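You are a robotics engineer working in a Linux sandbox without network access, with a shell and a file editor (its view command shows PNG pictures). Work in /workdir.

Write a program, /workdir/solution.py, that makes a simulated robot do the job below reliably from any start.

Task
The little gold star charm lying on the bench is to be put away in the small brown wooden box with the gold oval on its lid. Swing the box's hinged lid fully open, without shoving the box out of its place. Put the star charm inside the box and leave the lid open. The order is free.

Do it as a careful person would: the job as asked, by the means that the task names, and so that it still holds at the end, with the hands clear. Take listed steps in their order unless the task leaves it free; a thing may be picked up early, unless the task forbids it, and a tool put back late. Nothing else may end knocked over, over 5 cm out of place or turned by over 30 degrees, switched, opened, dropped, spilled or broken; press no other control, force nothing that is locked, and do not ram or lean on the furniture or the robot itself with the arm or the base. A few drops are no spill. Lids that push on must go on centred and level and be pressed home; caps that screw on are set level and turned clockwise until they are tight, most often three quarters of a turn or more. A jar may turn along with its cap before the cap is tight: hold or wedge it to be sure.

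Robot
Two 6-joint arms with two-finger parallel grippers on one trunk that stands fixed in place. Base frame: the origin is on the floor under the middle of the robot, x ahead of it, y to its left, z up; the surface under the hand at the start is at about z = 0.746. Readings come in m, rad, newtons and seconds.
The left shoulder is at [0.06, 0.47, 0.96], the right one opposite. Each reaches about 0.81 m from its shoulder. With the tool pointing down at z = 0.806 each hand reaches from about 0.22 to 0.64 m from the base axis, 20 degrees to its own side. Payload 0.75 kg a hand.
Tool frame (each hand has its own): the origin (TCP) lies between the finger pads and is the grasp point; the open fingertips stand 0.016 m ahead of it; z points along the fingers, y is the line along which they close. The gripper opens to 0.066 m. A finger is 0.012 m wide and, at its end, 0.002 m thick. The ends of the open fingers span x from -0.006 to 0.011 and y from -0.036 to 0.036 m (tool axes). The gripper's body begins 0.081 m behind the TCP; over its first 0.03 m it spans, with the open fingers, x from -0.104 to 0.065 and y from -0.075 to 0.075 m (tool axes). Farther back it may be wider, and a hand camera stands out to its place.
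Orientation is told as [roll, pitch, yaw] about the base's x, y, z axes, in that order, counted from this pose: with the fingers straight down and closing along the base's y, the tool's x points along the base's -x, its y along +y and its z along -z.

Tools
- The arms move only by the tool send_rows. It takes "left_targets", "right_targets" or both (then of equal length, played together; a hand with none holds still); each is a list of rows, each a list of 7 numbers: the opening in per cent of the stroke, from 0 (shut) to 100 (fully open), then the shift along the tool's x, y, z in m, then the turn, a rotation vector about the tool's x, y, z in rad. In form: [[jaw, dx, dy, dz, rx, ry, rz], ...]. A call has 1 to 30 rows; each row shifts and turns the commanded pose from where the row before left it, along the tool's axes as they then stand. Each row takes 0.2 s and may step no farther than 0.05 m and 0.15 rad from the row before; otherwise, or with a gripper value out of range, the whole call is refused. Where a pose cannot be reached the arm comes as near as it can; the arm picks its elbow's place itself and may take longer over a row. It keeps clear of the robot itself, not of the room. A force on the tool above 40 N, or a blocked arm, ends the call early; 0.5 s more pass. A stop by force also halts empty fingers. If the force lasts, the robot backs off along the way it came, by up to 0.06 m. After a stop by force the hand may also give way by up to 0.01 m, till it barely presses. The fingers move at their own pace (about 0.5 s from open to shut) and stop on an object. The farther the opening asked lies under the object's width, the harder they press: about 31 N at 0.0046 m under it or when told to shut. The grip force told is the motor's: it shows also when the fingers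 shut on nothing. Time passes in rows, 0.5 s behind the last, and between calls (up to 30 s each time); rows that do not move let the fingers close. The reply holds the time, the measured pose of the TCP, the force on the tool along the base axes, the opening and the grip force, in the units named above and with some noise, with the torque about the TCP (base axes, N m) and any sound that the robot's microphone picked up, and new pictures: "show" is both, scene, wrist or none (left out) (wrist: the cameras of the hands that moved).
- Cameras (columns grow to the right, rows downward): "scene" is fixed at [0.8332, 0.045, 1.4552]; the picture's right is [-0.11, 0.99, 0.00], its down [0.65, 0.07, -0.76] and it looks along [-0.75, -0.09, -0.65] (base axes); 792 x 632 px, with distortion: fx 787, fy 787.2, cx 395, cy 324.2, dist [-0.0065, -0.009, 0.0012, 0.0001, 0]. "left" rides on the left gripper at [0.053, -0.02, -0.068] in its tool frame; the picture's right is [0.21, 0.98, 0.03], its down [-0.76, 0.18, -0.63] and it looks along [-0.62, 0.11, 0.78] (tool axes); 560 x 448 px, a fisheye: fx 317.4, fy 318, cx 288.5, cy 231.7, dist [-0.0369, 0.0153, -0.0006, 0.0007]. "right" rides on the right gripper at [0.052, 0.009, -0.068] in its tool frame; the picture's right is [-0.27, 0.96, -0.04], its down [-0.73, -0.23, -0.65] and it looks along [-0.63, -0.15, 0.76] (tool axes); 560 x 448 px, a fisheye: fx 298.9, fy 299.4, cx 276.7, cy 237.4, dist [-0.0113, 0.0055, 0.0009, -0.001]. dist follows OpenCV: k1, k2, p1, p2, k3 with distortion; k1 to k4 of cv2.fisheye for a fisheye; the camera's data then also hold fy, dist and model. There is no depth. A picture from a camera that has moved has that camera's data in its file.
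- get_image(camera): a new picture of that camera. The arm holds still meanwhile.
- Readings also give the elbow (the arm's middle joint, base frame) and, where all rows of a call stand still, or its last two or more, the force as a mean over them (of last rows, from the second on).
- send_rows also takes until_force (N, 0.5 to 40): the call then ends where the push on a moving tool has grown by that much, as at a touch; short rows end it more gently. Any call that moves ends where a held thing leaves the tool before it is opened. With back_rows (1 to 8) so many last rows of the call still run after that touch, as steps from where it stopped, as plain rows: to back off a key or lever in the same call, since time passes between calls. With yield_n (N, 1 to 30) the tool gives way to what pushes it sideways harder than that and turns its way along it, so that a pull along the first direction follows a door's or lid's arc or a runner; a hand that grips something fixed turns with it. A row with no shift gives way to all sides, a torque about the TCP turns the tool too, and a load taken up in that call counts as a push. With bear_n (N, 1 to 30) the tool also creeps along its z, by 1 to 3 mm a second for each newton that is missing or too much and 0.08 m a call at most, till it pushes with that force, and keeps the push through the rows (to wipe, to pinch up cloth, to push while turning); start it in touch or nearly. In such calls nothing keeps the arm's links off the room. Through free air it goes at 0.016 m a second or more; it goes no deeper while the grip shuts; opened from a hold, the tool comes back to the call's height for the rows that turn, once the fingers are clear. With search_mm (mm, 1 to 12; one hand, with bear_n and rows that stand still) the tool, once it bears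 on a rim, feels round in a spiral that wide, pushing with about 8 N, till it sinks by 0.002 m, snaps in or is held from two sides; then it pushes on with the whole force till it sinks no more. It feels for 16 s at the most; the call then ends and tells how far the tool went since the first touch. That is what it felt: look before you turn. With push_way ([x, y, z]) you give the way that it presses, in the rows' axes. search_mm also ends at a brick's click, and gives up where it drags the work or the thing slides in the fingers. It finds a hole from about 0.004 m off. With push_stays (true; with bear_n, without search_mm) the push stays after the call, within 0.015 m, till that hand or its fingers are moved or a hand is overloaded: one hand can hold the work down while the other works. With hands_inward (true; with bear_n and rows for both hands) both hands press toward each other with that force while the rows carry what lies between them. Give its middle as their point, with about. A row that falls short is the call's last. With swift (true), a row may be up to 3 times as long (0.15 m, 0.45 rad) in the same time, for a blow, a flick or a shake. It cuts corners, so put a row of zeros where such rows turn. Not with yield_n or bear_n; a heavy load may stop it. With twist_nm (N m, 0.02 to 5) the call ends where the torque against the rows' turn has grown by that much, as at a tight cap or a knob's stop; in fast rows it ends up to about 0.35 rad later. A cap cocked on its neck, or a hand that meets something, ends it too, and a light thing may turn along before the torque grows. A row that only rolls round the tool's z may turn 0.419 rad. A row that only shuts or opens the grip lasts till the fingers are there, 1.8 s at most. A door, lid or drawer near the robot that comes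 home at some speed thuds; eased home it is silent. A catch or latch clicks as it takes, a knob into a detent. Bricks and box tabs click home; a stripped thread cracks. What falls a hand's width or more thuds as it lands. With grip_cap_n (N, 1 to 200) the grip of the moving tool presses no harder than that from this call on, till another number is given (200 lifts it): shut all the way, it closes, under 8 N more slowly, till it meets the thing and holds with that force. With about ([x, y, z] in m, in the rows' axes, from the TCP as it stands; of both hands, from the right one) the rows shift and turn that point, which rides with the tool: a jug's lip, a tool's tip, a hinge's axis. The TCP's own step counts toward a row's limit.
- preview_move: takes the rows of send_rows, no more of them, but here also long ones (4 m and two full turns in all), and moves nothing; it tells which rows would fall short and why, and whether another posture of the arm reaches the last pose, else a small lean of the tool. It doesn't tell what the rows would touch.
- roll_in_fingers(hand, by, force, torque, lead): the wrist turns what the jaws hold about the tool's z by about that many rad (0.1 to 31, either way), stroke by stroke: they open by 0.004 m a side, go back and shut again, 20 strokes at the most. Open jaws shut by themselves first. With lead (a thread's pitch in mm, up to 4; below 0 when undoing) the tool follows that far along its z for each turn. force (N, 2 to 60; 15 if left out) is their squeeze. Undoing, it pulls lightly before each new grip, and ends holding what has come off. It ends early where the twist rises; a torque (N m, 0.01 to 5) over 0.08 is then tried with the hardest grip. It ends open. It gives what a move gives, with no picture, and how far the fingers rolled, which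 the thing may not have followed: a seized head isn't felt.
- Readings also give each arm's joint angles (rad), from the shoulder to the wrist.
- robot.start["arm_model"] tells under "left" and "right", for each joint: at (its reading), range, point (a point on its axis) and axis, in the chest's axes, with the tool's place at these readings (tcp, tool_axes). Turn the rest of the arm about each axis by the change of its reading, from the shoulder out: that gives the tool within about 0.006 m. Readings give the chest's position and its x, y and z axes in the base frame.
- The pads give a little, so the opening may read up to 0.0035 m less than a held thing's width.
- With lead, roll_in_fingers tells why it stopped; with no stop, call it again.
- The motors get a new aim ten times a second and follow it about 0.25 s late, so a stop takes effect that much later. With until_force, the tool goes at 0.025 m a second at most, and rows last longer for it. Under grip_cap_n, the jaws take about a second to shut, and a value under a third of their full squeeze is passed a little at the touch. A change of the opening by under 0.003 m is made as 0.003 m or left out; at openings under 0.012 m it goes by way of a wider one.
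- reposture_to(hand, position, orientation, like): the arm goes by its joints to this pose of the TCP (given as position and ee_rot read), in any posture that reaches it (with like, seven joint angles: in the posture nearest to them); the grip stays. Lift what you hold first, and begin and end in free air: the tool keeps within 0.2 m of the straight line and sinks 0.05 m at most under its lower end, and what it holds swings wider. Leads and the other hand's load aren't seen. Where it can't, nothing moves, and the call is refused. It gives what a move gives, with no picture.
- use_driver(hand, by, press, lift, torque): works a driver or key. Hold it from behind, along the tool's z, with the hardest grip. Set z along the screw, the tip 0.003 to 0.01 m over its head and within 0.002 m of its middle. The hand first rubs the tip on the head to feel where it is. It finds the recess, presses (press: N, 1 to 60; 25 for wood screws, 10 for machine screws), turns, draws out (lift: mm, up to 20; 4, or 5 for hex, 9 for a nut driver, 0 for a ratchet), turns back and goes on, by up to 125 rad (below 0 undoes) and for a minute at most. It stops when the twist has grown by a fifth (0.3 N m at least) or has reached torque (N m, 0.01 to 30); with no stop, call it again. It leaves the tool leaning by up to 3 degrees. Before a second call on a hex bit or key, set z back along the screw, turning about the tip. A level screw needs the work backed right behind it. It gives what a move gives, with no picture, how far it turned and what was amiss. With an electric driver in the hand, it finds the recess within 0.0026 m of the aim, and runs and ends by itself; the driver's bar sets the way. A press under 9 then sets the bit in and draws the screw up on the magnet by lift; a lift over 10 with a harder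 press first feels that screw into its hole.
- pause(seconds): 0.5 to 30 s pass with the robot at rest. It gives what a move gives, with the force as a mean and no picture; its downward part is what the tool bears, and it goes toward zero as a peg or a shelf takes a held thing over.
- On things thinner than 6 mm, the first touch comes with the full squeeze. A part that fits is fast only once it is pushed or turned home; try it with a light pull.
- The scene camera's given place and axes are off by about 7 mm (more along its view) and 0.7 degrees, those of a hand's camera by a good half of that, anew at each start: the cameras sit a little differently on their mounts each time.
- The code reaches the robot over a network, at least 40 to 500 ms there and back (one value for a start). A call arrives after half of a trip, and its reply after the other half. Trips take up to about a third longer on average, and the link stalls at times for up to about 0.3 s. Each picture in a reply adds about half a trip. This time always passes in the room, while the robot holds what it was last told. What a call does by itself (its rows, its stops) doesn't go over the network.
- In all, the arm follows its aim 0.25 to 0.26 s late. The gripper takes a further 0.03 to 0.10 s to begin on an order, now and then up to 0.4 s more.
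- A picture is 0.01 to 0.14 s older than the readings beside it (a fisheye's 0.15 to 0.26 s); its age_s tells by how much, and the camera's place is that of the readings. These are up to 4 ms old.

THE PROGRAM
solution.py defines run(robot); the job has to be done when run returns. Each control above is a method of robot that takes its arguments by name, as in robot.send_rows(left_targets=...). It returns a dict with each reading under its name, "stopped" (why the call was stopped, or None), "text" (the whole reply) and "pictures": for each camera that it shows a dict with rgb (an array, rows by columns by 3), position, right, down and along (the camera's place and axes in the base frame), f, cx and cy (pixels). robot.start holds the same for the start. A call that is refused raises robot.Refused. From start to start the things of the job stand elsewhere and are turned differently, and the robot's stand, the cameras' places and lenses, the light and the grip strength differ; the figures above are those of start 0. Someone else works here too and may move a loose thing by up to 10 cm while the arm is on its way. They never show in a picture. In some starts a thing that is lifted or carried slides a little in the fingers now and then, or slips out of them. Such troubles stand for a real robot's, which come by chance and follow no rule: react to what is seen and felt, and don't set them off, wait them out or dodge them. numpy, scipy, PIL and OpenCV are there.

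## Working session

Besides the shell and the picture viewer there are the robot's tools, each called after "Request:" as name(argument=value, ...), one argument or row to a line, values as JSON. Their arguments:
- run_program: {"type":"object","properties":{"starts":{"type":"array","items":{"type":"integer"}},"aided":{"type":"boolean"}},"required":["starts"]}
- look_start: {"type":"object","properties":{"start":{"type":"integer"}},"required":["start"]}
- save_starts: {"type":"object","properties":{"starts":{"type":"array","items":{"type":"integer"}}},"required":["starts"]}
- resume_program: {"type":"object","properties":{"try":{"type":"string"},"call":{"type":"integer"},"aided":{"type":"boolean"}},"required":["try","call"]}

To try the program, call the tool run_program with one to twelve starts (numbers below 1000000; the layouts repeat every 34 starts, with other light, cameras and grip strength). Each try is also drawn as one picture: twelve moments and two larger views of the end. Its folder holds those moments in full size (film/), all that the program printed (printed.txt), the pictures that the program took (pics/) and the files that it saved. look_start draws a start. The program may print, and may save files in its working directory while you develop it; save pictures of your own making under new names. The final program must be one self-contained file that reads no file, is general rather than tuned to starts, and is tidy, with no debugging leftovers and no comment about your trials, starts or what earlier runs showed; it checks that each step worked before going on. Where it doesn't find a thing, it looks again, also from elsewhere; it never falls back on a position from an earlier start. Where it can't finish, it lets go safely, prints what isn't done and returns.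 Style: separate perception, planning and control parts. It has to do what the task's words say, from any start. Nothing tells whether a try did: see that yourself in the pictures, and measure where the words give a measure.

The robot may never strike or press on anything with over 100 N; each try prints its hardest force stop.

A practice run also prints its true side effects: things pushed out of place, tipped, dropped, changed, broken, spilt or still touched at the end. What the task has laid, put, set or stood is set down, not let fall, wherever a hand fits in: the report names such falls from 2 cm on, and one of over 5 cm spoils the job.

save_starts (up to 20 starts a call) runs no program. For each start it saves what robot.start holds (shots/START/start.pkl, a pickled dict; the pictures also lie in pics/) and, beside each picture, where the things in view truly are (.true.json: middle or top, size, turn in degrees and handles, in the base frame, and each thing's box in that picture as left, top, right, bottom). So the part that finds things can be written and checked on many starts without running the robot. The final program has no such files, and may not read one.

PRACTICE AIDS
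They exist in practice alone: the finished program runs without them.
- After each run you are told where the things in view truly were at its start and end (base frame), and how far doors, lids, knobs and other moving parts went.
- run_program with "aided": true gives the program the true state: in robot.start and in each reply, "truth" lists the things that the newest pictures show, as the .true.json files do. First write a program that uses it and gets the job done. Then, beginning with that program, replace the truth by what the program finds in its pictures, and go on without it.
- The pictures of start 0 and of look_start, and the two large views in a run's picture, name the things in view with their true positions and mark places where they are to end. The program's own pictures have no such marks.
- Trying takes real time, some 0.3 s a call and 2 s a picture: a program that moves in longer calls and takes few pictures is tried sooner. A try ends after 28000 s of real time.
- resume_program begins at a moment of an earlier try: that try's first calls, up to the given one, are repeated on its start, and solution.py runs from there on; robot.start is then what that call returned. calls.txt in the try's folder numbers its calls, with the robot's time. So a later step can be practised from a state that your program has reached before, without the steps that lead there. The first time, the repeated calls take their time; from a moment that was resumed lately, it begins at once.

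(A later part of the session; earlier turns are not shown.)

Request:
run_program(
  starts=[420,421,422,423,424,425,426,427,428,429,430],
  aided=true,
)

```text
start 420: the program ran to its end; ended at 185 s after 96 calls; force stops 0; side effects: none; picture: runs/061_start420/film.png
truly, at the start (base frame, m): music box lid middle [0.373, 0.126, 0.818], turned to 9.8 degrees (shut 0.0, open 100.0); star charm middle [0.314, -0.077, 0.746], turned -152.0 degrees; music box middle [0.372, 0.126, 0.774], turned -164.0 degrees; brush washer key middle [0.453, -0.148, 0.771], slid to -0.0 (shut 0.0, open 0.002); music box crank middle [0.338, 0.181, 0.773], turned to 0.5 degrees (shut 0.0, open 360.0); nail drill switch middle [0.443, 0.317, 0.773], slid to 0.0 (shut 0.0, open 0.008); make-up brush middle [0.5, -0.05, 0.753], turned -12.0 degrees; brush washer mat middle [0.521, -0.151, 0.776], turned to -0.0 degrees (shut 0.0, open 360.0); brush washer middle [0.507, -0.15, 0.781], turned -92.0 degrees; nail drill middle [0.446, 0.315, 0.756], turned -43.0 degrees; make-up brush middle [0.522, 0.005, 0.753], turned 2.0 degrees; make-up brush middle [0.527, -0.021, 0.753], turned -2.0 degrees; nail polish cap middle [0.569, 0.294, 0.798], turned -76.0 degrees; gel brush middle [0.557, 0.45, 0.823], turned -92.0 degrees; bangle middle [0.532, 0.09, 0.751], turned -89.0 degrees; nail polish cap middle [0.578, 0.351, 0.798], turned -90.0 degrees
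truly, at the end (base frame, m): music box lid middle [0.388, 0.074, 0.849], turned to 99.7 degrees (shut 0.0, open 100.0); star charm middle [0.34, 0.108, 0.774], turned -112.0 degrees; music box middle [0.372, 0.125, 0.774], turned -163.0 degrees; bag sealer arm middle [0.355, -0.536, 0.809], turned to -0.0 degrees (shut 0.0, open 18.0); gel brush middle [0.557, 0.45, 0.823], turned -92.0 degrees; gel brush middle [0.558, 0.477, 0.823], turned -92.0 degrees; nail drill switch middle [0.443, 0.317, 0.773], slid to 0.0 (shut 0.0, open 0.008); bag sealer middle [0.354, -0.554, 0.769], turned -92.0 degrees; water jug middle [0.498, -0.298, 0.806], turned -112.0 degrees; packing board middle [0.277, -0.531, 0.755], turned -92.0 degrees; loose nail tip middle [0.469, 0.447, 0.745], turned 33.0 degrees; nail drill middle [0.446, 0.315, 0.756], turned -43.0 degrees; gel brush pot middle [0.557, 0.463, 0.786], turned -92.0 degrees; tin of wax middle [0.544, -0.452, 0.76], turned -92.0 degrees; nail polish cap middle [0.579, 0.387, 0.798], turned -117.0 degrees; emery board middle [0.473, 0.547, 0.745], turned -89.0 degrees
truly, parts that move: music box lid turns from 0 (shut) to 100 (open) degrees: 9.8 at the start, 9.7 to 99.7 on the way, 99.7 at the end; brush washer key slides from 0 (shut) to 2 (open) mm: -0 at the start, -0 to -0 on the way, -0 at the end; music box crank turns from 0 (shut) to 360 (open) degrees: 0.5 at the start, 0.5 to 1.4 on the way, 1.4 at the end; nail drill switch slides from 0 (shut) to 8 (open) mm: 0 at the start, 0 to 0 on the way, 0 at the end; brush washer mat turns from 0 (shut) to 360 (open) degrees: -0 at the start, -0 to -0 on the way, -0 at the end; bag sealer arm turns from 0 (shut) to 18 (open) degrees: -0 at the start, -0 to -0 on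 the way, -0 at the end; dust collector switch slides from 0 (shut) to 8 (open) mm: 0 at the start, 0 to 0 on the way, 0 at the end; music box swan turns from 0 (shut) to 360 (open) degrees: 0 at the start, -0.2 to 0 on the way, -0.2 at the end
The lid is open and the star lies in the box.

start 421: the program ran to its end; ended at 116 s after 62 calls; force stops 0; side effects: none; picture: runs/061_start421/film.png
truly, at the start (base frame, m): music box lid middle [0.387, -0.029, 0.822], turned to 6.8 degrees (shut 0.0, open 100.0); star charm middle [0.265, -0.168, 0.752], turned 116.0 degrees; music box middle [0.387, -0.029, 0.78], turned 52.0 degrees; brush washer key middle [0.461, -0.176, 0.777], slid to -0.0 (shut 0.0, open 0.002); brush washer mat middle [0.528, -0.188, 0.782], turned to -0.0 degrees (shut 0.0, open 360.0); brush washer middle [0.514, -0.186, 0.787], turned -100.0 degrees; music box crank middle [0.446, -0.054, 0.779], turned to 0.5 degrees (shut 0.0, open 360.0); water jug middle [0.548, -0.318, 0.811], turned -163.0 degrees; make-up brush middle [0.524, -0.094, 0.759], turned -13.0 degrees; nail drill bit middle [0.442, 0.194, 0.76], turned to 0.0 degrees (shut 0.0, open 360.0); make-up brush middle [0.557, -0.067, 0.759], turned -5.0 degrees; tin of wax middle [0.56, -0.424, 0.766], turned -95.0 degrees; wax warmer dial middle [0.656, -0.297, 0.788], turned to 0.0 degrees (shut 0.0, open 120.0); make-up brush middle [0.56, -0.037, 0.759], turned -5.0 degrees; bag sealer arm middle [0.36, -0.573, 0.815], turned to -0.0 degrees (shut 0.0, open 18.0); nail drill switch middle [0.482, 0.277, 0.778], slid to 0.0 (shut 0.0, open 0.008)
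truly, at the end (base frame, m): music box lid middle [0.34, 0.003, 0.854], turned to 99.9 degrees (shut 0.0, open 100.0); star charm middle [0.248, -0.074, 0.752], turned 116.0 degrees; music box middle [0.382, -0.03, 0.78], turned 52.0 degrees; bag sealer arm middle [0.36, -0.573, 0.815], turned to -0.0 degrees (shut 0.0, open 18.0); gel brush middle [0.613, 0.428, 0.828], turned -95.0 degrees; gel brush middle [0.611, 0.402, 0.828], turned -95.0 degrees; packing board middle [0.282, -0.564, 0.761], turned -95.0 degrees; bag sealer middle [0.358, -0.591, 0.775], turned -95.0 degrees; nail drill switch middle [0.482, 0.277, 0.778], slid to 0.0 (shut 0.0, open 0.008); water jug middle [0.548, -0.318, 0.811], turned -163.0 degrees; loose nail tip middle [0.524, 0.403, 0.751], turned 30.0 degrees; tin of wax middle [0.56, -0.424, 0.766], turned -95.0 degrees; tin of wax middle [0.553, -0.498, 0.766], turned -95.0 degrees; emery board middle [0.532, 0.504, 0.751], turned 88.0 degrees; nail drill middle [0.48, 0.274, 0.761], turned -116.0 degrees; loose nail tip middle [0.557, 0.39, 0.751], turned -75.0 degrees
truly, parts that move: music box lid turns from 0 (shut) to 100 (open) degrees: 6.8 at the start, 6.8 to 100 on the way, 99.9 at the end; brush washer key slides from 0 (shut) to 2 (open) mm: -0 at the start, -0 to -0 on the way, -0 at the end; brush washer mat turns from 0 (shut) to 360 (open) degrees: -0 at the start, -0 to -0 on the way, -0 at the end; music box crank turns from 0 (shut) to 360 (open) degrees: 0.5 at the start, 0.5 to 2.5 on the way, 2.5 at the end; nail drill bit turns from 0 (shut) to 360 (open) degrees: 0 at the start, 0 to 0 on the way, 0 at the end; wax warmer dial turns from 0 (shut) to 120 (open) degrees: 0 at the start, 0 to 0 on the way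, 0 at the end; bag sealer arm turns from 0 (shut) to 18 (open) degrees: -0 at the start, -0 to -0 on the way, -0 at the end; nail drill switch slides from 0 (shut) to 8 (open) mm: 0 at the start, 0 to 0 on the way, 0 at the end
Setback: the star is not in sight.
Setback: no hand reaches the star.
Setback: no hand reaches the star.
Setback: no hand reaches the star.
Setback: no hand reaches the star.
Not done: the star is not in the box.

start 422: the program ran to its end; ended at 314 s after 178 calls; force stops 2, the hardest at 40 N; side effects: none; picture: runs/061_start422/film.png
truly, at the start (base frame, m): music box lid middle [0.422, 0.0, 0.811], turned to -0.0 degrees (shut 0.0, open 100.0); star charm middle [0.314, -0.091, 0.746], turned -92.0 degrees; music box middle [0.422, 0.0, 0.774], turned 134.0 degrees; music box crank middle [0.455, 0.055, 0.773], turned to 0.5 degrees (shut 0.0, open 360.0); nail drill bit middle [0.45, 0.205, 0.754], turned to 0.0 degrees (shut 0.0, open 360.0); bangle middle [0.526, 0.068, 0.751], turned -126.0 degrees; nail drill switch middle [0.448, 0.296, 0.773], slid to 0.0 (shut 0.0, open 0.008); brush washer key middle [0.561, -0.152, 0.771], slid to -0.0 (shut 0.0, open 0.002); ring dish middle [0.536, 0.082, 0.749], turned -126.0 degrees; ring middle [0.545, 0.126, 0.75], turned -126.0 degrees; nail drill middle [0.448, 0.293, 0.756], turned -89.0 degrees; ring middle [0.576, 0.103, 0.75], turned -126.0 degrees; nail polish cap middle [0.576, 0.284, 0.798], turned -69.0 degrees; felt cleaning pad middle [0.589, 0.19, 0.756]; brush washer mat middle [0.616, -0.192, 0.776], turned to -0.0 degrees (shut 0.0, open 360.0); brush washer middle [0.604, -0.184, 0.781], turned -126.0 degrees
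truly, at the end (base frame, m): music box lid middle [0.384, -0.039, 0.849], turned to 100.0 degrees (shut 0.0, open 100.0); star charm middle [0.394, 0.018, 0.774], turned -121.0 degrees; music box middle [0.422, 0.0, 0.774], turned 136.0 degrees; bag sealer arm middle [0.448, -0.586, 0.809], turned to -0.0 degrees (shut 0.0, open 18.0); packing board middle [0.37, -0.586, 0.793], turned -88.0 degrees; gel brush middle [0.583, 0.439, 0.823], turned -89.0 degrees; gel brush middle [0.583, 0.412, 0.823], turned -89.0 degrees; nail drill switch middle [0.448, 0.296, 0.773], slid to 0.0 (shut 0.0, open 0.008); loose nail tip middle [0.496, 0.403, 0.745], turned 36.0 degrees; emery board middle [0.493, 0.503, 0.745], turned -86.0 degrees; nail drill middle [0.448, 0.293, 0.756], turned -89.0 degrees; water jug middle [0.575, -0.339, 0.806], turned -109.0 degrees; gel brush pot middle [0.583, 0.425, 0.786], turned -89.0 degrees; bag sealer middle [0.449, -0.604, 0.769], turned -89.0 degrees; loose nail tip middle [0.532, 0.394, 0.745], turned -69.0 degrees; emery board middle [0.526, 0.519, 0.745], turned -96.0 degrees
truly, parts that move: music box lid turns from 0 (shut) to 100 (open) degrees: -0 at the start, -0 to 100 on the way, 100 at the end; music box crank turns from 0 (shut) to 360 (open) degrees: 0.5 at the start, 0.4 to 3 on the way, 3 at the end; nail drill bit turns from 0 (shut) to 360 (open) degrees: 0 at the start, 0 to 0 on the way, 0 at the end; nail drill switch slides from 0 (shut) to 8 (open) mm: 0 at the start, 0 to 0 on the way, 0 at the end; brush washer key slides from 0 (shut) to 2 (open) mm: -0 at the start, -0 to -0 on the way, -0 at the end; brush washer mat turns from 0 (shut) to 360 (open) degrees: -0 at the start, -0 to -0 on the way, -0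 at the end; bag sealer arm turns from 0 (shut) to 18 (open) degrees: -0 at the start, -0 to -0 on the way, -0 at the end; ultrasonic cleaner key slides from 0 (shut) to 2 (open) mm: -0 at the start, -0 to -0 on the way, -0 at the end
The lid is open and the star lies in the box.

start 423: the program ran to its end; ended at 298 s after 158 calls; force stops 0; side effects: none; picture: runs/061_start423/film.png
truly, at the start (base frame, m): music box lid middle [0.402, -0.022, 0.827], turned to -0.0 degrees (shut 0.0, open 100.0); star charm middle [0.338, -0.234, 0.762], turned 143.0 degrees; music box middle [0.402, -0.022, 0.79], turned 7.0 degrees; brush washer key middle [0.485, -0.165, 0.787], slid to -0.0 (shut 0.0, open 0.002); music box crank middle [0.426, -0.082, 0.789], turned to 0.5 degrees (shut 0.0, open 360.0); water jug middle [0.549, -0.292, 0.822], turned -75.0 degrees; brush washer mat middle [0.547, -0.137, 0.793], turned to -0.0 degrees (shut 0.0, open 360.0); brush washer middle [0.534, -0.142, 0.798], turned -66.0 degrees; nail drill bit middle [0.386, 0.26, 0.771], turned to 0.0 degrees (shut 0.0, open 360.0); make-up brush middle [0.578, -0.043, 0.769], turned 3.0 degrees; bangle middle [0.561, 0.105, 0.768], turned -93.0 degrees; bag sealer arm middle [0.452, -0.542, 0.826], turned to -0.0 degrees (shut 0.0, open 18.0); tin of wax middle [0.629, -0.366, 0.776], turned -87.0 degrees; ring middle [0.547, 0.164, 0.767], turned -93.0 degrees; ring dish middle [0.562, 0.122, 0.766], turned -93.0 degrees; make-up brush middle [0.577, -0.013, 0.769], turned 3.0 degrees
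truly, at the end (base frame, m): music box lid middle [0.398, 0.032, 0.865], turned to 99.0 degrees (shut 0.0, open 100.0); star charm middle [0.372, -0.019, 0.79], turned 77.0 degrees; music box middle [0.405, -0.021, 0.79], turned 8.0 degrees; bag sealer arm middle [0.452, -0.542, 0.826], turned to -0.0 degrees (shut 0.0, open 18.0); gel brush middle [0.565, 0.458, 0.839], turned -87.0 degrees; nail drill switch middle [0.444, 0.331, 0.789], slid to 0.0 (shut 0.0, open 0.008); packing board middle [0.373, -0.543, 0.771], turned -87.0 degrees; nail drill middle [0.442, 0.328, 0.772], turned -130.0 degrees; loose nail tip middle [0.478, 0.448, 0.762], turned 38.0 degrees; gel brush pot middle [0.564, 0.472, 0.802], turned -87.0 degrees; bag sealer middle [0.453, -0.56, 0.785], turned -87.0 degrees; emery board middle [0.472, 0.548, 0.761], turned -84.0 degrees; nail drill bit middle [0.386, 0.26, 0.771], turned to 0.0 degrees (shut 0.0, open 360.0); water jug middle [0.549, -0.292, 0.822], turned -75.0 degrees; emery board middle [0.506, 0.565, 0.761], turned 86.0 degrees; nail polish cap middle [0.596, 0.326, 0.814], turned -65.0 degrees
truly, parts that move: music box lid turns from 0 (shut) to 100 (open) degrees: -0 at the start, -0 to 99.6 on the way, 99 at the end; brush washer key slides from 0 (shut) to 2 (open) mm: -0 at the start, -0 to -0 on the way, -0 at the end; music box crank turns from 0 (shut) to 360 (open) degrees: 0.5 at the start, 0.5 to 3.1 on the way, 3.1 at the end; brush washer mat turns from 0 (shut) to 360 (open) degrees: -0 at the start, -0 to -0 on the way, -0 at the end; nail drill bit turns from 0 (shut) to 360 (open) degrees: 0 at the start, 0 to 0 on the way, 0 at the end; bag sealer arm turns from 0 (shut) to 18 (open) degrees: -0 at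 the start, -0 to -0 on the way, -0 at the end; nail drill switch slides from 0 (shut) to 8 (open) mm: 0 at the start, 0 to 0 on the way, 0 at the end; ultrasonic cleaner key slides from 0 (shut) to 2 (open) mm: -0 at the start, -0 to -0 on the way, -0 at the end
The lid is open and the star lies in the box.

start 424: the program ran to its end; ended at 247 s after 117 calls; force stops 0; side effects: none; picture: runs/061_start424/film.png
truly, at the start (base frame, m): music box lid middle [0.392, 0.1, 0.825], turned to 9.2 degrees (shut 0.0, open 100.0); star charm middle [0.467, -0.082, 0.753], turned 9.0 degrees; music box middle [0.391, 0.1, 0.781], turned -121.0 degrees; music box crank middle [0.329, 0.117, 0.78], turned to 0.5 degrees (shut 0.0, open 360.0); nail drill switch middle [0.531, 0.18, 0.78], slid to 0.0 (shut 0.0, open 0.008); nail drill middle [0.533, 0.178, 0.763], turned -43.0 degrees; bangle middle [0.617, -0.027, 0.759], turned -96.0 degrees; brush washer key middle [0.578, -0.284, 0.778], slid to -0.0 (shut 0.0, open 0.002); ring middle [0.606, 0.035, 0.757], turned -96.0 degrees; ring dish middle [0.619, -0.009, 0.756], turned -96.0 degrees; ring middle [0.641, 0.032, 0.758], turned -96.0 degrees; make-up brush middle [0.65, -0.126, 0.76], turned -2.0 degrees; loose nail tip middle [0.577, 0.256, 0.753], turned -12.0 degrees; make-up brush middle [0.649, -0.156, 0.76], turned -2.0 degrees; make-up brush middle [0.648, -0.186, 0.76], turned -2.0 degrees; brush washer mat middle [0.646, -0.286, 0.784], turned to -0.0 degrees (shut 0.0, open 360.0)
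truly, at the end (base frame, m): music box lid middle [0.442, 0.071, 0.856], turned to 99.2 degrees (shut 0.0, open 100.0); star charm middle [0.397, 0.063, 0.781], turned 29.0 degrees; music box middle [0.397, 0.098, 0.781], turned -120.0 degrees; bag sealer arm middle [0.486, -0.674, 0.817], turned to -0.0 degrees (shut 0.0, open 18.0); water jug middle [0.625, -0.434, 0.813], turned -112.0 degrees; emery board middle [0.586, 0.411, 0.753], turned -89.0 degrees; packing board middle [0.407, -0.67, 0.762], turned -91.0 degrees; gel brush middle [0.673, 0.342, 0.83], turned -92.0 degrees; emery board middle [0.621, 0.425, 0.753], turned -99.0 degrees; gel brush middle [0.672, 0.315, 0.83], turned -92.0 degrees; loose nail tip middle [0.592, 0.303, 0.753], turned -40.0 degrees; bag sealer middle [0.485, -0.692, 0.776], turned -92.0 degrees; loose nail tip middle [0.577, 0.256, 0.753], turned -12.0 degrees; nail drill switch middle [0.531, 0.18, 0.78], slid to 0.0 (shut 0.0, open 0.008); loose nail tip middle [0.651, 0.444, 0.753], turned 8.0 degrees; loose nail tip middle [0.641, 0.368, 0.753], turned -37.0 degrees
truly, parts that move: music box lid turns from 0 (shut) to 100 (open) degrees: 9.2 at the start, 9 to 99.2 on the way, 99.2 at the end; music box crank turns from 0 (shut) to 360 (open) degrees: 0.5 at the start, 0.5 to 3.9 on the way, 3.9 at the end; nail drill switch slides from 0 (shut) to 8 (open) mm: 0 at the start, 0 to 0 on the way, 0 at the end; brush washer key slides from 0 (shut) to 2 (open) mm: -0 at the start, -0 to -0 on the way, -0 at the end; brush washer mat turns from 0 (shut) to 360 (open) degrees: -0 at the start, -0 to -0 on the way, -0 at the end; bag sealer arm turns from 0 (shut) to 18 (open) degrees: -0 at the start, -0 to -0 on the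 way, -0 at the end; nail drill bit turns from 0 (shut) to 360 (open) degrees: 0 at the start, 0 to 0 on the way, 0 at the end; music box swan turns from 0 (shut) to 360 (open) degrees: 0 at the start, -0.3 to 0 on the way, -0.3 at the end
The lid is open and the star lies in the box.

start 425: the program ran to its end; ended at 321 s after 163 calls; force stops 0; side effects: none; picture: runs/061_start425/film.png
truly, at the start (base frame, m): music box lid middle [0.311, 0.096, 0.816], turned to -0.0 degrees (shut 0.0, open 100.0); star charm middle [0.322, -0.056, 0.751], turned 149.0 degrees; music box middle [0.311, 0.096, 0.779], turned 52.0 degrees; brush washer key middle [0.444, -0.182, 0.776], slid to -0.0 (shut 0.0, open 0.002); nail drill switch middle [0.393, 0.271, 0.777], slid to 0.0 (shut 0.0, open 0.008); music box crank middle [0.37, 0.071, 0.778], turned to 0.5 degrees (shut 0.0, open 360.0); nail polish cap middle [0.479, 0.301, 0.803], turned -52.0 degrees; brush washer mat middle [0.512, -0.177, 0.781], turned to -0.0 degrees (shut 0.0, open 360.0); brush washer middle [0.498, -0.178, 0.786], turned -86.0 degrees; nail drill middle [0.395, 0.267, 0.76], turned -67.0 degrees; make-up brush middle [0.468, -0.01, 0.758], turned 10.0 degrees; nail drill bit middle [0.43, 0.186, 0.759], turned to 0.0 degrees (shut 0.0, open 360.0); nail polish cap middle [0.51, 0.328, 0.803], turned -83.0 degrees; make-up brush middle [0.504, -0.077, 0.758], turned 4.0 degrees; make-up brush middle [0.502, -0.047, 0.758], turned 4.0 degrees; nail polish cap middle [0.507, 0.364, 0.803], turned -110.0 degrees
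truly, at the end (base frame, m): music box lid middle [0.267, 0.131, 0.853], turned to 99.7 degrees (shut 0.0, open 100.0); star charm middle [0.282, 0.078, 0.779], turned -131.0 degrees; music box middle [0.31, 0.099, 0.779], turned 53.0 degrees; bag sealer arm middle [0.391, -0.579, 0.814], turned to -0.0 degrees (shut 0.0, open 18.0); nail polish cap middle [0.479, 0.301, 0.803], turned -52.0 degrees; nail polish cap middle [0.51, 0.328, 0.803], turned -83.0 degrees; water jug middle [0.506, -0.326, 0.81], turned -106.0 degrees; loose nail tip middle [0.427, 0.404, 0.75], turned -66.0 degrees; nail drill switch middle [0.393, 0.271, 0.777], slid to 0.0 (shut 0.0, open 0.008); nail polish bottle middle [0.507, 0.364, 0.771], turned -110.0 degrees; nail polish bottle middle [0.479, 0.301, 0.771], turned -52.0 degrees; nail polish bottle middle [0.51, 0.328, 0.771], turned -83.0 degrees; packing board middle [0.313, -0.583, 0.76], turned -86.0 degrees; nail drill middle [0.395, 0.267, 0.76], turned -67.0 degrees; bag sealer middle [0.393, -0.597, 0.774], turned -86.0 degrees; tin of wax middle [0.563, -0.399, 0.765], turned -86.0 degrees
truly, parts that move: music box lid turns from 0 (shut) to 100 (open) degrees: -0 at the start, -0 to 99.7 on the way, 99.7 at the end; brush washer key slides from 0 (shut) to 2 (open) mm: -0 at the start, -0 to -0 on the way, -0 at the end; nail drill switch slides from 0 (shut) to 8 (open) mm: 0 at the start, 0 to 0 on the way, 0 at the end; music box crank turns from 0 (shut) to 360 (open) degrees: 0.5 at the start, 0.5 to 4.1 on the way, 4.1 at the end; brush washer mat turns from 0 (shut) to 360 (open) degrees: -0 at the start, -0 to -0 on the way, -0 at the end; nail drill bit turns from 0 (shut) to 360 (open) degrees: 0 at the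 start, 0 to 0 on the way, 0 at the end; bag sealer arm turns from 0 (shut) to 18 (open) degrees: -0 at the start, -0 to -0 on the way, -0 at the end; music box swan turns from 0 (shut) to 360 (open) degrees: 0.1 at the start, 0 to 0.1 on the way, -0 at the end
Setback: there is no room for this grip on the star.
The lid is open and the star lies in the box.

start 426: the program ran to its end; ended at 165 s after 78 calls; force stops 0; side effects: none; picture: runs/061_start426/film.png
truly, at the start (base frame, m): music box lid middle [0.299, 0.012, 0.83], turned to 9.3 degrees (shut 0.0, open 100.0); star charm middle [0.303, -0.126, 0.758], turned -156.0 degrees; music box middle [0.3, 0.012, 0.786], turned 91.0 degrees; music box crank middle [0.362, 0.03, 0.785], turned to 0.5 degrees (shut 0.0, open 360.0); bangle middle [0.5, 0.094, 0.763], turned -134.0 degrees; ring dish middle [0.513, 0.107, 0.76], turned -134.0 degrees; nail drill switch middle [0.404, 0.353, 0.785], slid to 0.0 (shut 0.0, open 0.008); ring middle [0.531, 0.15, 0.762], turned -134.0 degrees; brush washer key middle [0.537, -0.156, 0.783], slid to -0.0 (shut 0.0, open 0.002); nail drill middle [0.408, 0.352, 0.768], turned -23.0 degrees; ring middle [0.556, 0.125, 0.762], turned -134.0 degrees; felt cleaning pad middle [0.548, 0.216, 0.768]; nail drill bit middle [0.489, 0.317, 0.766], turned to 0.0 degrees (shut 0.0, open 360.0); water jug middle [0.528, -0.323, 0.817], turned -144.0 degrees; make-up brush middle [0.537, -0.072, 0.765], turned -3.0 degrees; nail polish cap middle [0.564, 0.306, 0.81], turned -62.0 degrees
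truly, at the end (base frame, m): music box lid middle [0.247, 0.014, 0.861], turned to 97.4 degrees (shut 0.0, open 100.0); star charm middle [0.283, -0.018, 0.786], turned 5.0 degrees; music box middle [0.299, 0.016, 0.786], turned 93.0 degrees; bag sealer arm middle [0.461, -0.567, 0.821], turned to -0.0 degrees (shut 0.0, open 18.0); nail drill switch middle [0.404, 0.353, 0.785], slid to 0.0 (shut 0.0, open 0.008); nail drill middle [0.408, 0.352, 0.768], turned -23.0 degrees; gel brush pot middle [0.526, 0.45, 0.797], turned -85.0 degrees; loose nail tip middle [0.441, 0.422, 0.757], turned 40.0 degrees; nail polish cap middle [0.557, 0.378, 0.81], turned -109.0 degrees; emery board middle [0.43, 0.522, 0.757], turned -82.0 degrees; loose nail tip middle [0.477, 0.416, 0.757], turned -65.0 degrees; packing board middle [0.383, -0.573, 0.767], turned -84.0 degrees; nail polish cap middle [0.561, 0.342, 0.81], turned -82.0 degrees; water jug middle [0.528, -0.323, 0.817], turned -144.0 degrees; loose nail tip middle [0.49, 0.485, 0.757], turned -30.0 degrees; emery board middle [0.463, 0.54, 0.757], turned -92.0 degrees
truly, parts that move: music box lid turns from 0 (shut) to 100 (open) degrees: 9.3 at the start, 9.1 to 97.4 on the way, 97.4 at the end; music box crank turns from 0 (shut) to 360 (open) degrees: 0.5 at the start, 0.5 to 1 on the way, 1 at the end; nail drill switch slides from 0 (shut) to 8 (open) mm: 0 at the start, 0 to 0 on the way, 0 at the end; brush washer key slides from 0 (shut) to 2 (open) mm: -0 at the start, -0 to -0 on the way, -0 at the end; nail drill bit turns from 0 (shut) to 360 (open) degrees: 0 at the start, 0 to 0 on the way, 0 at the end; bag sealer arm turns from 0 (shut) to 18 (open) degrees: -0 at the start, -0 to -0 on the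 way, -0 at the end; music box swan turns from 0 (shut) to 360 (open) degrees: 0 at the start, -0.2 to 0 on the way, -0.2 at the end; brush washer mat turns from 0 (shut) to 360 (open) degrees: -0 at the start, -0 to -0 on the way, -0 at the end
The lid is open and the star lies in the box.

start 427: the program ran to its end; ended at 443 s after 191 calls; force stops 0; side effects: none; picture: runs/061_start427/film.png
truly, at the start (base frame, m): music box lid middle [0.307, 0.155, 0.819], turned to -0.0 degrees (shut 0.0, open 100.0); star charm middle [0.266, 0.054, 0.755], turned 93.0 degrees; music box middle [0.307, 0.155, 0.783], turned -166.0 degrees; music box crank middle [0.275, 0.211, 0.781], turned to 0.5 degrees (shut 0.0, open 360.0); nail drill switch middle [0.443, 0.357, 0.781], slid to 0.0 (shut 0.0, open 0.008); gel brush middle [0.571, 0.469, 0.831], turned -90.0 degrees; nail drill middle [0.446, 0.354, 0.764], turned -45.0 degrees; brush washer key middle [0.493, -0.132, 0.779], slid to -0.0 (shut 0.0, open 0.002); gel brush middle [0.571, 0.496, 0.831], turned -90.0 degrees; loose nail tip middle [0.448, 0.476, 0.754], turned 47.0 degrees; nail polish cap middle [0.596, 0.408, 0.807], turned -115.0 degrees; nail polish cap middle [0.596, 0.372, 0.807], turned -88.0 degrees; loose nail tip middle [0.519, 0.453, 0.754], turned -70.0 degrees; gel brush pot middle [0.571, 0.483, 0.794], turned -90.0 degrees; nail drill bit middle [0.508, 0.292, 0.763], turned to 0.0 degrees (shut 0.0, open 360.0); make-up brush middle [0.546, 0.039, 0.762], turned -6.0 degrees
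truly, at the end (base frame, m): 
truly, parts that move: music box lid turns from 0 (shut) to 100 (open) degrees: -0 at the start, -0 to 99.3 on the way, 99.3 at the end; music box crank turns from 0 (shut) to 360 (open) degrees: 0.5 at the start, 0.5 to 2.6 on the way, 2.6 at the end; nail drill switch slides from 0 (shut) to 8 (open) mm: 0 at the start, 0 to 0 on the way, 0 at the end; brush washer key slides from 0 (shut) to 2 (open) mm: -0 at the start, -0 to -0 on the way, -0 at the end; nail drill bit turns from 0 (shut) to 360 (open) degrees: 0 at the start, 0 to 0 on the way, 0 at the end; music box swan turns from 0 (shut) to 360 (open) degrees: -0.1 at the start, -0.1 to -0.1 on the way, -0.1 at the end; brush washer mat turns from 0 (shut) to 360 (open) degrees: -0 at the start, -0 to -0 on the way, -0 at the end
The lid is open and the star lies in the box.

start 428: the program ran to its end; ended at 203 s after 89 calls; force stops 0; side effects: none; picture: runs/061_start428/film.png
truly, at the start (base frame, m): music box lid middle [0.391, 0.108, 0.832], turned to 13.9 degrees (shut 0.0, open 100.0); star charm middle [0.314, -0.177, 0.757], turned -24.0 degrees; music box middle [0.393, 0.108, 0.785], turned 79.0 degrees; music box swan middle [0.393, 0.108, 0.789], turned to 0.0 degrees (shut 0.0, open 360.0); nail drill switch middle [0.445, 0.285, 0.783], slid to 0.0 (shut 0.0, open 0.008); music box crank middle [0.457, 0.113, 0.784], turned to 0.5 degrees (shut 0.0, open 360.0); nail drill middle [0.447, 0.281, 0.766], turned -61.0 degrees; brush washer key middle [0.521, -0.203, 0.782], slid to -0.0 (shut 0.0, open 0.002); nail drill bit middle [0.489, 0.204, 0.765], turned to 0.0 degrees (shut 0.0, open 360.0); make-up brush middle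 [0.561, -0.041, 0.764], turned 14.0 degrees; nail polish cap middle [0.567, 0.337, 0.809], turned -102.0 degrees; brush washer mat middle [0.589, -0.2, 0.787], turned to -0.0 degrees (shut 0.0, open 360.0); gel brush middle [0.575, 0.401, 0.833], turned -88.0 degrees; brush washer middle [0.575, -0.201, 0.792], turned -88.0 degrees; make-up brush middle [0.584, -0.07, 0.764], turned 2.0 degrees; make-up brush middle [0.585, -0.1, 0.764], turned 2.0 degrees
truly, at the end (base frame, m): music box lid middle [0.339, 0.122, 0.859], turned to 99.2 degrees (shut 0.0, open 100.0); star charm middle [0.383, 0.085, 0.785], turned -105.0 degrees; music box middle [0.391, 0.111, 0.785], turned 79.0 degrees; bag sealer arm middle [0.454, -0.598, 0.82], turned to -0.0 degrees (shut 0.0, open 18.0); nail drill switch middle [0.445, 0.285, 0.783], slid to 0.0 (shut 0.0, open 0.008); loose nail tip middle [0.489, 0.392, 0.756], turned 37.0 degrees; emery board middle [0.484, 0.491, 0.756], turned -85.0 degrees; nail polish cap middle [0.567, 0.337, 0.809], turned -102.0 degrees; gel brush pot middle [0.575, 0.415, 0.796], turned -88.0 degrees; nail drill middle [0.447, 0.281, 0.766], turned -61.0 degrees; packing board middle [0.376, -0.599, 0.766], turned -88.0 degrees; loose nail tip middle [0.524, 0.383, 0.756], turned -68.0 degrees; emery board middle [0.517, 0.508, 0.756], turned -95.0 degrees; water jug middle [0.578, -0.349, 0.816], turned -108.0 degrees; loose nail tip middle [0.541, 0.452, 0.756], turned -33.0 degrees; nail polish cap middle [0.603, 0.341, 0.809], turned -112.0 degrees
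truly, parts that move: music box lid turns from 0 (shut) to 100 (open) degrees: 13.9 at the start, 13.8 to 99.2 on the way, 99.2 at the end; music box swan turns from 0 (shut) to 360 (open) degrees: 0 at the start, -0.1 to 0 on the way, -0.1 at the end; nail drill switch slides from 0 (shut) to 8 (open) mm: 0 at the start, 0 to 0 on the way, 0 at the end; music box crank turns from 0 (shut) to 360 (open) degrees: 0.5 at the start, 0.2 to 0.5 on the way, 0.4 at the end; brush washer key slides from 0 (shut) to 2 (open) mm: -0 at the start, -0 to -0 on the way, -0 at the end; nail drill bit turns from 0 (shut) to 360 (open) degrees: 0 at the start, 0 to 0 on the way, 0 at the end; brush washer mat turns from 0 (shut) to 360 (open) degrees: -0 at the start, -0 to -0 on the way, -0 at the end; bag sealer arm turns from 0 (shut) to 18 (open) degrees: -0 at the start, -0 to -0 on the way, -0 at the end
Setback: the work is not where it was.
The lid is open and the star lies in the box.

start 429: the program ran to its end; ended at 210 s after 88 calls; force stops 0; side effects: none; picture: runs/061_start429/film.png
truly, at the start (base frame, m): music box lid middle [0.336, 0.116, 0.836], turned to 18.1 degrees (shut 0.0, open 100.0); star charm middle [0.318, -0.192, 0.758], turned -92.0 degrees; music box middle [0.339, 0.115, 0.786], turned 72.0 degrees; brush washer key middle [0.477, -0.161, 0.783], slid to -0.0 (shut 0.0, open 0.002); music box crank middle [0.404, 0.112, 0.785], turned to 0.5 degrees (shut 0.0, open 360.0); nail drill switch middle [0.403, 0.31, 0.785], slid to 0.0 (shut 0.0, open 0.008); nail polish cap middle [0.493, 0.316, 0.81], turned -57.0 degrees; nail drill middle [0.406, 0.307, 0.768], turned -42.0 degrees; nail drill bit middle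 [0.471, 0.248, 0.766], turned to 0.0 degrees (shut 0.0, open 360.0); brush washer mat middle [0.545, -0.156, 0.789], turned to -0.0 degrees (shut 0.0, open 360.0); make-up brush middle [0.521, -0.052, 0.765], turned -1.0 degrees; brush washer middle [0.531, -0.157, 0.794], turned -86.0 degrees; ring middle [0.493, 0.164, 0.762], turned -84.0 degrees; make-up brush middle [0.536, -0.027, 0.765], turned 4.0 degrees; nail polish bottle middle [0.493, 0.316, 0.779], turned -57.0 degrees; make-up brush middle [0.533, 0.003, 0.765], turned 4.0 degrees
truly, at the end (base frame, m): music box lid middle [0.285, 0.14, 0.861], turned to 100.0 degrees (shut 0.0, open 100.0); star charm middle [0.314, 0.109, 0.786], turned 168.0 degrees; music box middle [0.336, 0.123, 0.786], turned 71.0 degrees; gel brush middle [0.511, 0.444, 0.835], turned -86.0 degrees; gel brush middle [0.509, 0.471, 0.835], turned -86.0 degrees; bag sealer arm middle [0.424, -0.558, 0.822], turned to -0.0 degrees (shut 0.0, open 18.0); gel brush pot middle [0.51, 0.458, 0.798], turned -86.0 degrees; nail polish cap middle [0.493, 0.316, 0.81], turned -57.0 degrees; nail polish cap middle [0.541, 0.385, 0.81], turned -110.0 degrees; nail drill switch middle [0.403, 0.31, 0.785], slid to 0.0 (shut 0.0, open 0.008); loose nail tip middle [0.425, 0.431, 0.758], turned 39.0 degrees; nail polish cap middle [0.543, 0.349, 0.81], turned -83.0 degrees; loose nail tip middle [0.461, 0.424, 0.758], turned -66.0 degrees; nail drill middle [0.406, 0.307, 0.768], turned -42.0 degrees; emery board middle [0.417, 0.531, 0.757], turned -83.0 degrees; loose nail tip middle [0.476, 0.493, 0.758], turned -31.0 degrees
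truly, parts that move: music box lid turns from 0 (shut) to 100 (open) degrees: 18.1 at the start, 18.1 to 100 on the way, 100 at the end; brush washer key slides from 0 (shut) to 2 (open) mm: -0 at the start, -0 to -0 on the way, -0 at the end; music box crank turns from 0 (shut) to 360 (open) degrees: 0.5 at the start, 0.5 to 0.7 on the way, 0.7 at the end; nail drill switch slides from 0 (shut) to 8 (open) mm: 0 at the start, 0 to 0 on the way, 0 at the end; nail drill bit turns from 0 (shut) to 360 (open) degrees: 0 at the start, 0 to 0 on the way, 0 at the end; brush washer mat turns from 0 (shut) to 360 (open) degrees: -0 at the start, -0 to -0 on the way, -0 at the end; bag sealer arm turns from 0 (shut) to 18 (open) degrees: -0 at the start, -0 to -0 on the way, -0 at the end; music box swan turns from 0 (shut) to 360 (open) degrees: -0 at the start, -0.1 to -0 on the way, -0.1 at the end
Setback: the work is not where it was.
The lid is open and the star lies in the box.

start 430: the program ran to its end; ended at 324 s after 167 calls; force stops 0; side effects: none; picture: runs/061_start430/film.png
truly, at the start (base frame, m): music box lid middle [0.309, 0.039, 0.821], turned to -0.0 degrees (shut 0.0, open 100.0); star charm middle [0.29, -0.295, 0.757], turned -30.0 degrees; music box middle [0.31, 0.039, 0.785], turned -60.0 degrees; music box crank middle [0.264, -0.007, 0.784], turned to 0.6 degrees (shut 0.0, open 360.0); nail drill switch middle [0.501, 0.218, 0.783], slid to 0.0 (shut 0.0, open 0.008); nail drill middle [0.502, 0.215, 0.766], turned -68.0 degrees; nail drill bit middle [0.536, 0.133, 0.765], turned to 0.0 degrees (shut 0.0, open 360.0); nail polish cap middle [0.632, 0.157, 0.809], turned -117.0 degrees; ring middle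 [0.581, 0.038, 0.76], turned -99.0 degrees; felt cleaning pad middle [0.623, 0.102, 0.767]; bangle middle [0.588, -0.021, 0.762], turned -99.0 degrees; ring dish middle [0.591, -0.005, 0.759], turned -99.0 degrees; nail polish bottle middle [0.632, 0.157, 0.777], turned -117.0 degrees; ring middle [0.616, 0.032, 0.761], turned -99.0 degrees; nail polish cap middle [0.662, 0.223, 0.809], turned -94.0 degrees; brush washer mat middle [0.497, -0.279, 0.787], turned to -0.0 degrees (shut 0.0, open 360.0)
truly, at the end (base frame, m): music box lid middle [0.357, 0.07, 0.859], turned to 99.0 degrees (shut 0.0, open 100.0); star charm middle [0.337, 0.016, 0.785], turned 134.0 degrees; music box middle [0.311, 0.043, 0.785], turned -60.0 degrees; water jug middle [0.534, -0.419, 0.816], turned -117.0 degrees; brush washer key middle [0.455, -0.333, 0.782], slid to -0.0 (shut 0.0, open 0.002); bag sealer arm middle [0.374, -0.646, 0.82], turned to -0.0 degrees (shut 0.0, open 18.0); brush washer mat middle [0.497, -0.279, 0.787], turned to -0.0 degrees (shut 0.0, open 360.0); brush washer middle [0.488, -0.29, 0.792], turned -38.0 degrees; packing board middle [0.296, -0.634, 0.766], turned -97.0 degrees; tin of wax middle [0.577, -0.501, 0.771], turned -97.0 degrees; emery board middle [0.572, 0.426, 0.756], turned -94.0 degrees; gel brush middle [0.652, 0.349, 0.833], turned -97.0 degrees; gel brush middle [0.649, 0.322, 0.833], turned -97.0 degrees; bag sealer middle [0.371, -0.663, 0.779], turned -97.0 degrees; tin of wax middle [0.568, -0.576, 0.771], turned -97.0 degrees; loose nail tip middle [0.561, 0.326, 0.756], turned 28.0 degrees
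truly, parts that move: music box lid turns from 0 (shut) to 100 (open) degrees: -0 at the start, -0 to 99 on the way, 99 at the end; music box crank turns from 0 (shut) to 360 (open) degrees: 0.6 at the start, 0.6 to 3.3 on the way, 3.3 at the end; nail drill switch slides from 0 (shut) to 8 (open) mm: 0 at the start, 0 to 0 on the way, 0 at the end; nail drill bit turns from 0 (shut) to 360 (open) degrees: 0 at the start, 0 to 0 on the way, 0 at the end; brush washer mat turns from 0 (shut) to 360 (open) degrees: -0 at the start, -0 to -0 on the way, -0 at the end; brush washer key slides from 0 (shut) to 2 (open) mm: -0 at the start, -0 to -0 on the way, -0 at the end; bag sealer arm turns from 0 (shut) to 18 (open) degrees: -0 at the start, -0 to -0 on the way, -0 at the end; music box swan turns from 0 (shut) to 360 (open) degrees: 0 at the start, -0.3 to 0 on the way, -0.3 at the end
Setback: the fingers have missed the star.
Setback: the right hand was stopped: stopped in row 3 (right hand): the held thing left the tool; the commanded pose is now the measured one.
The lid is open and the star lies in the box.
```

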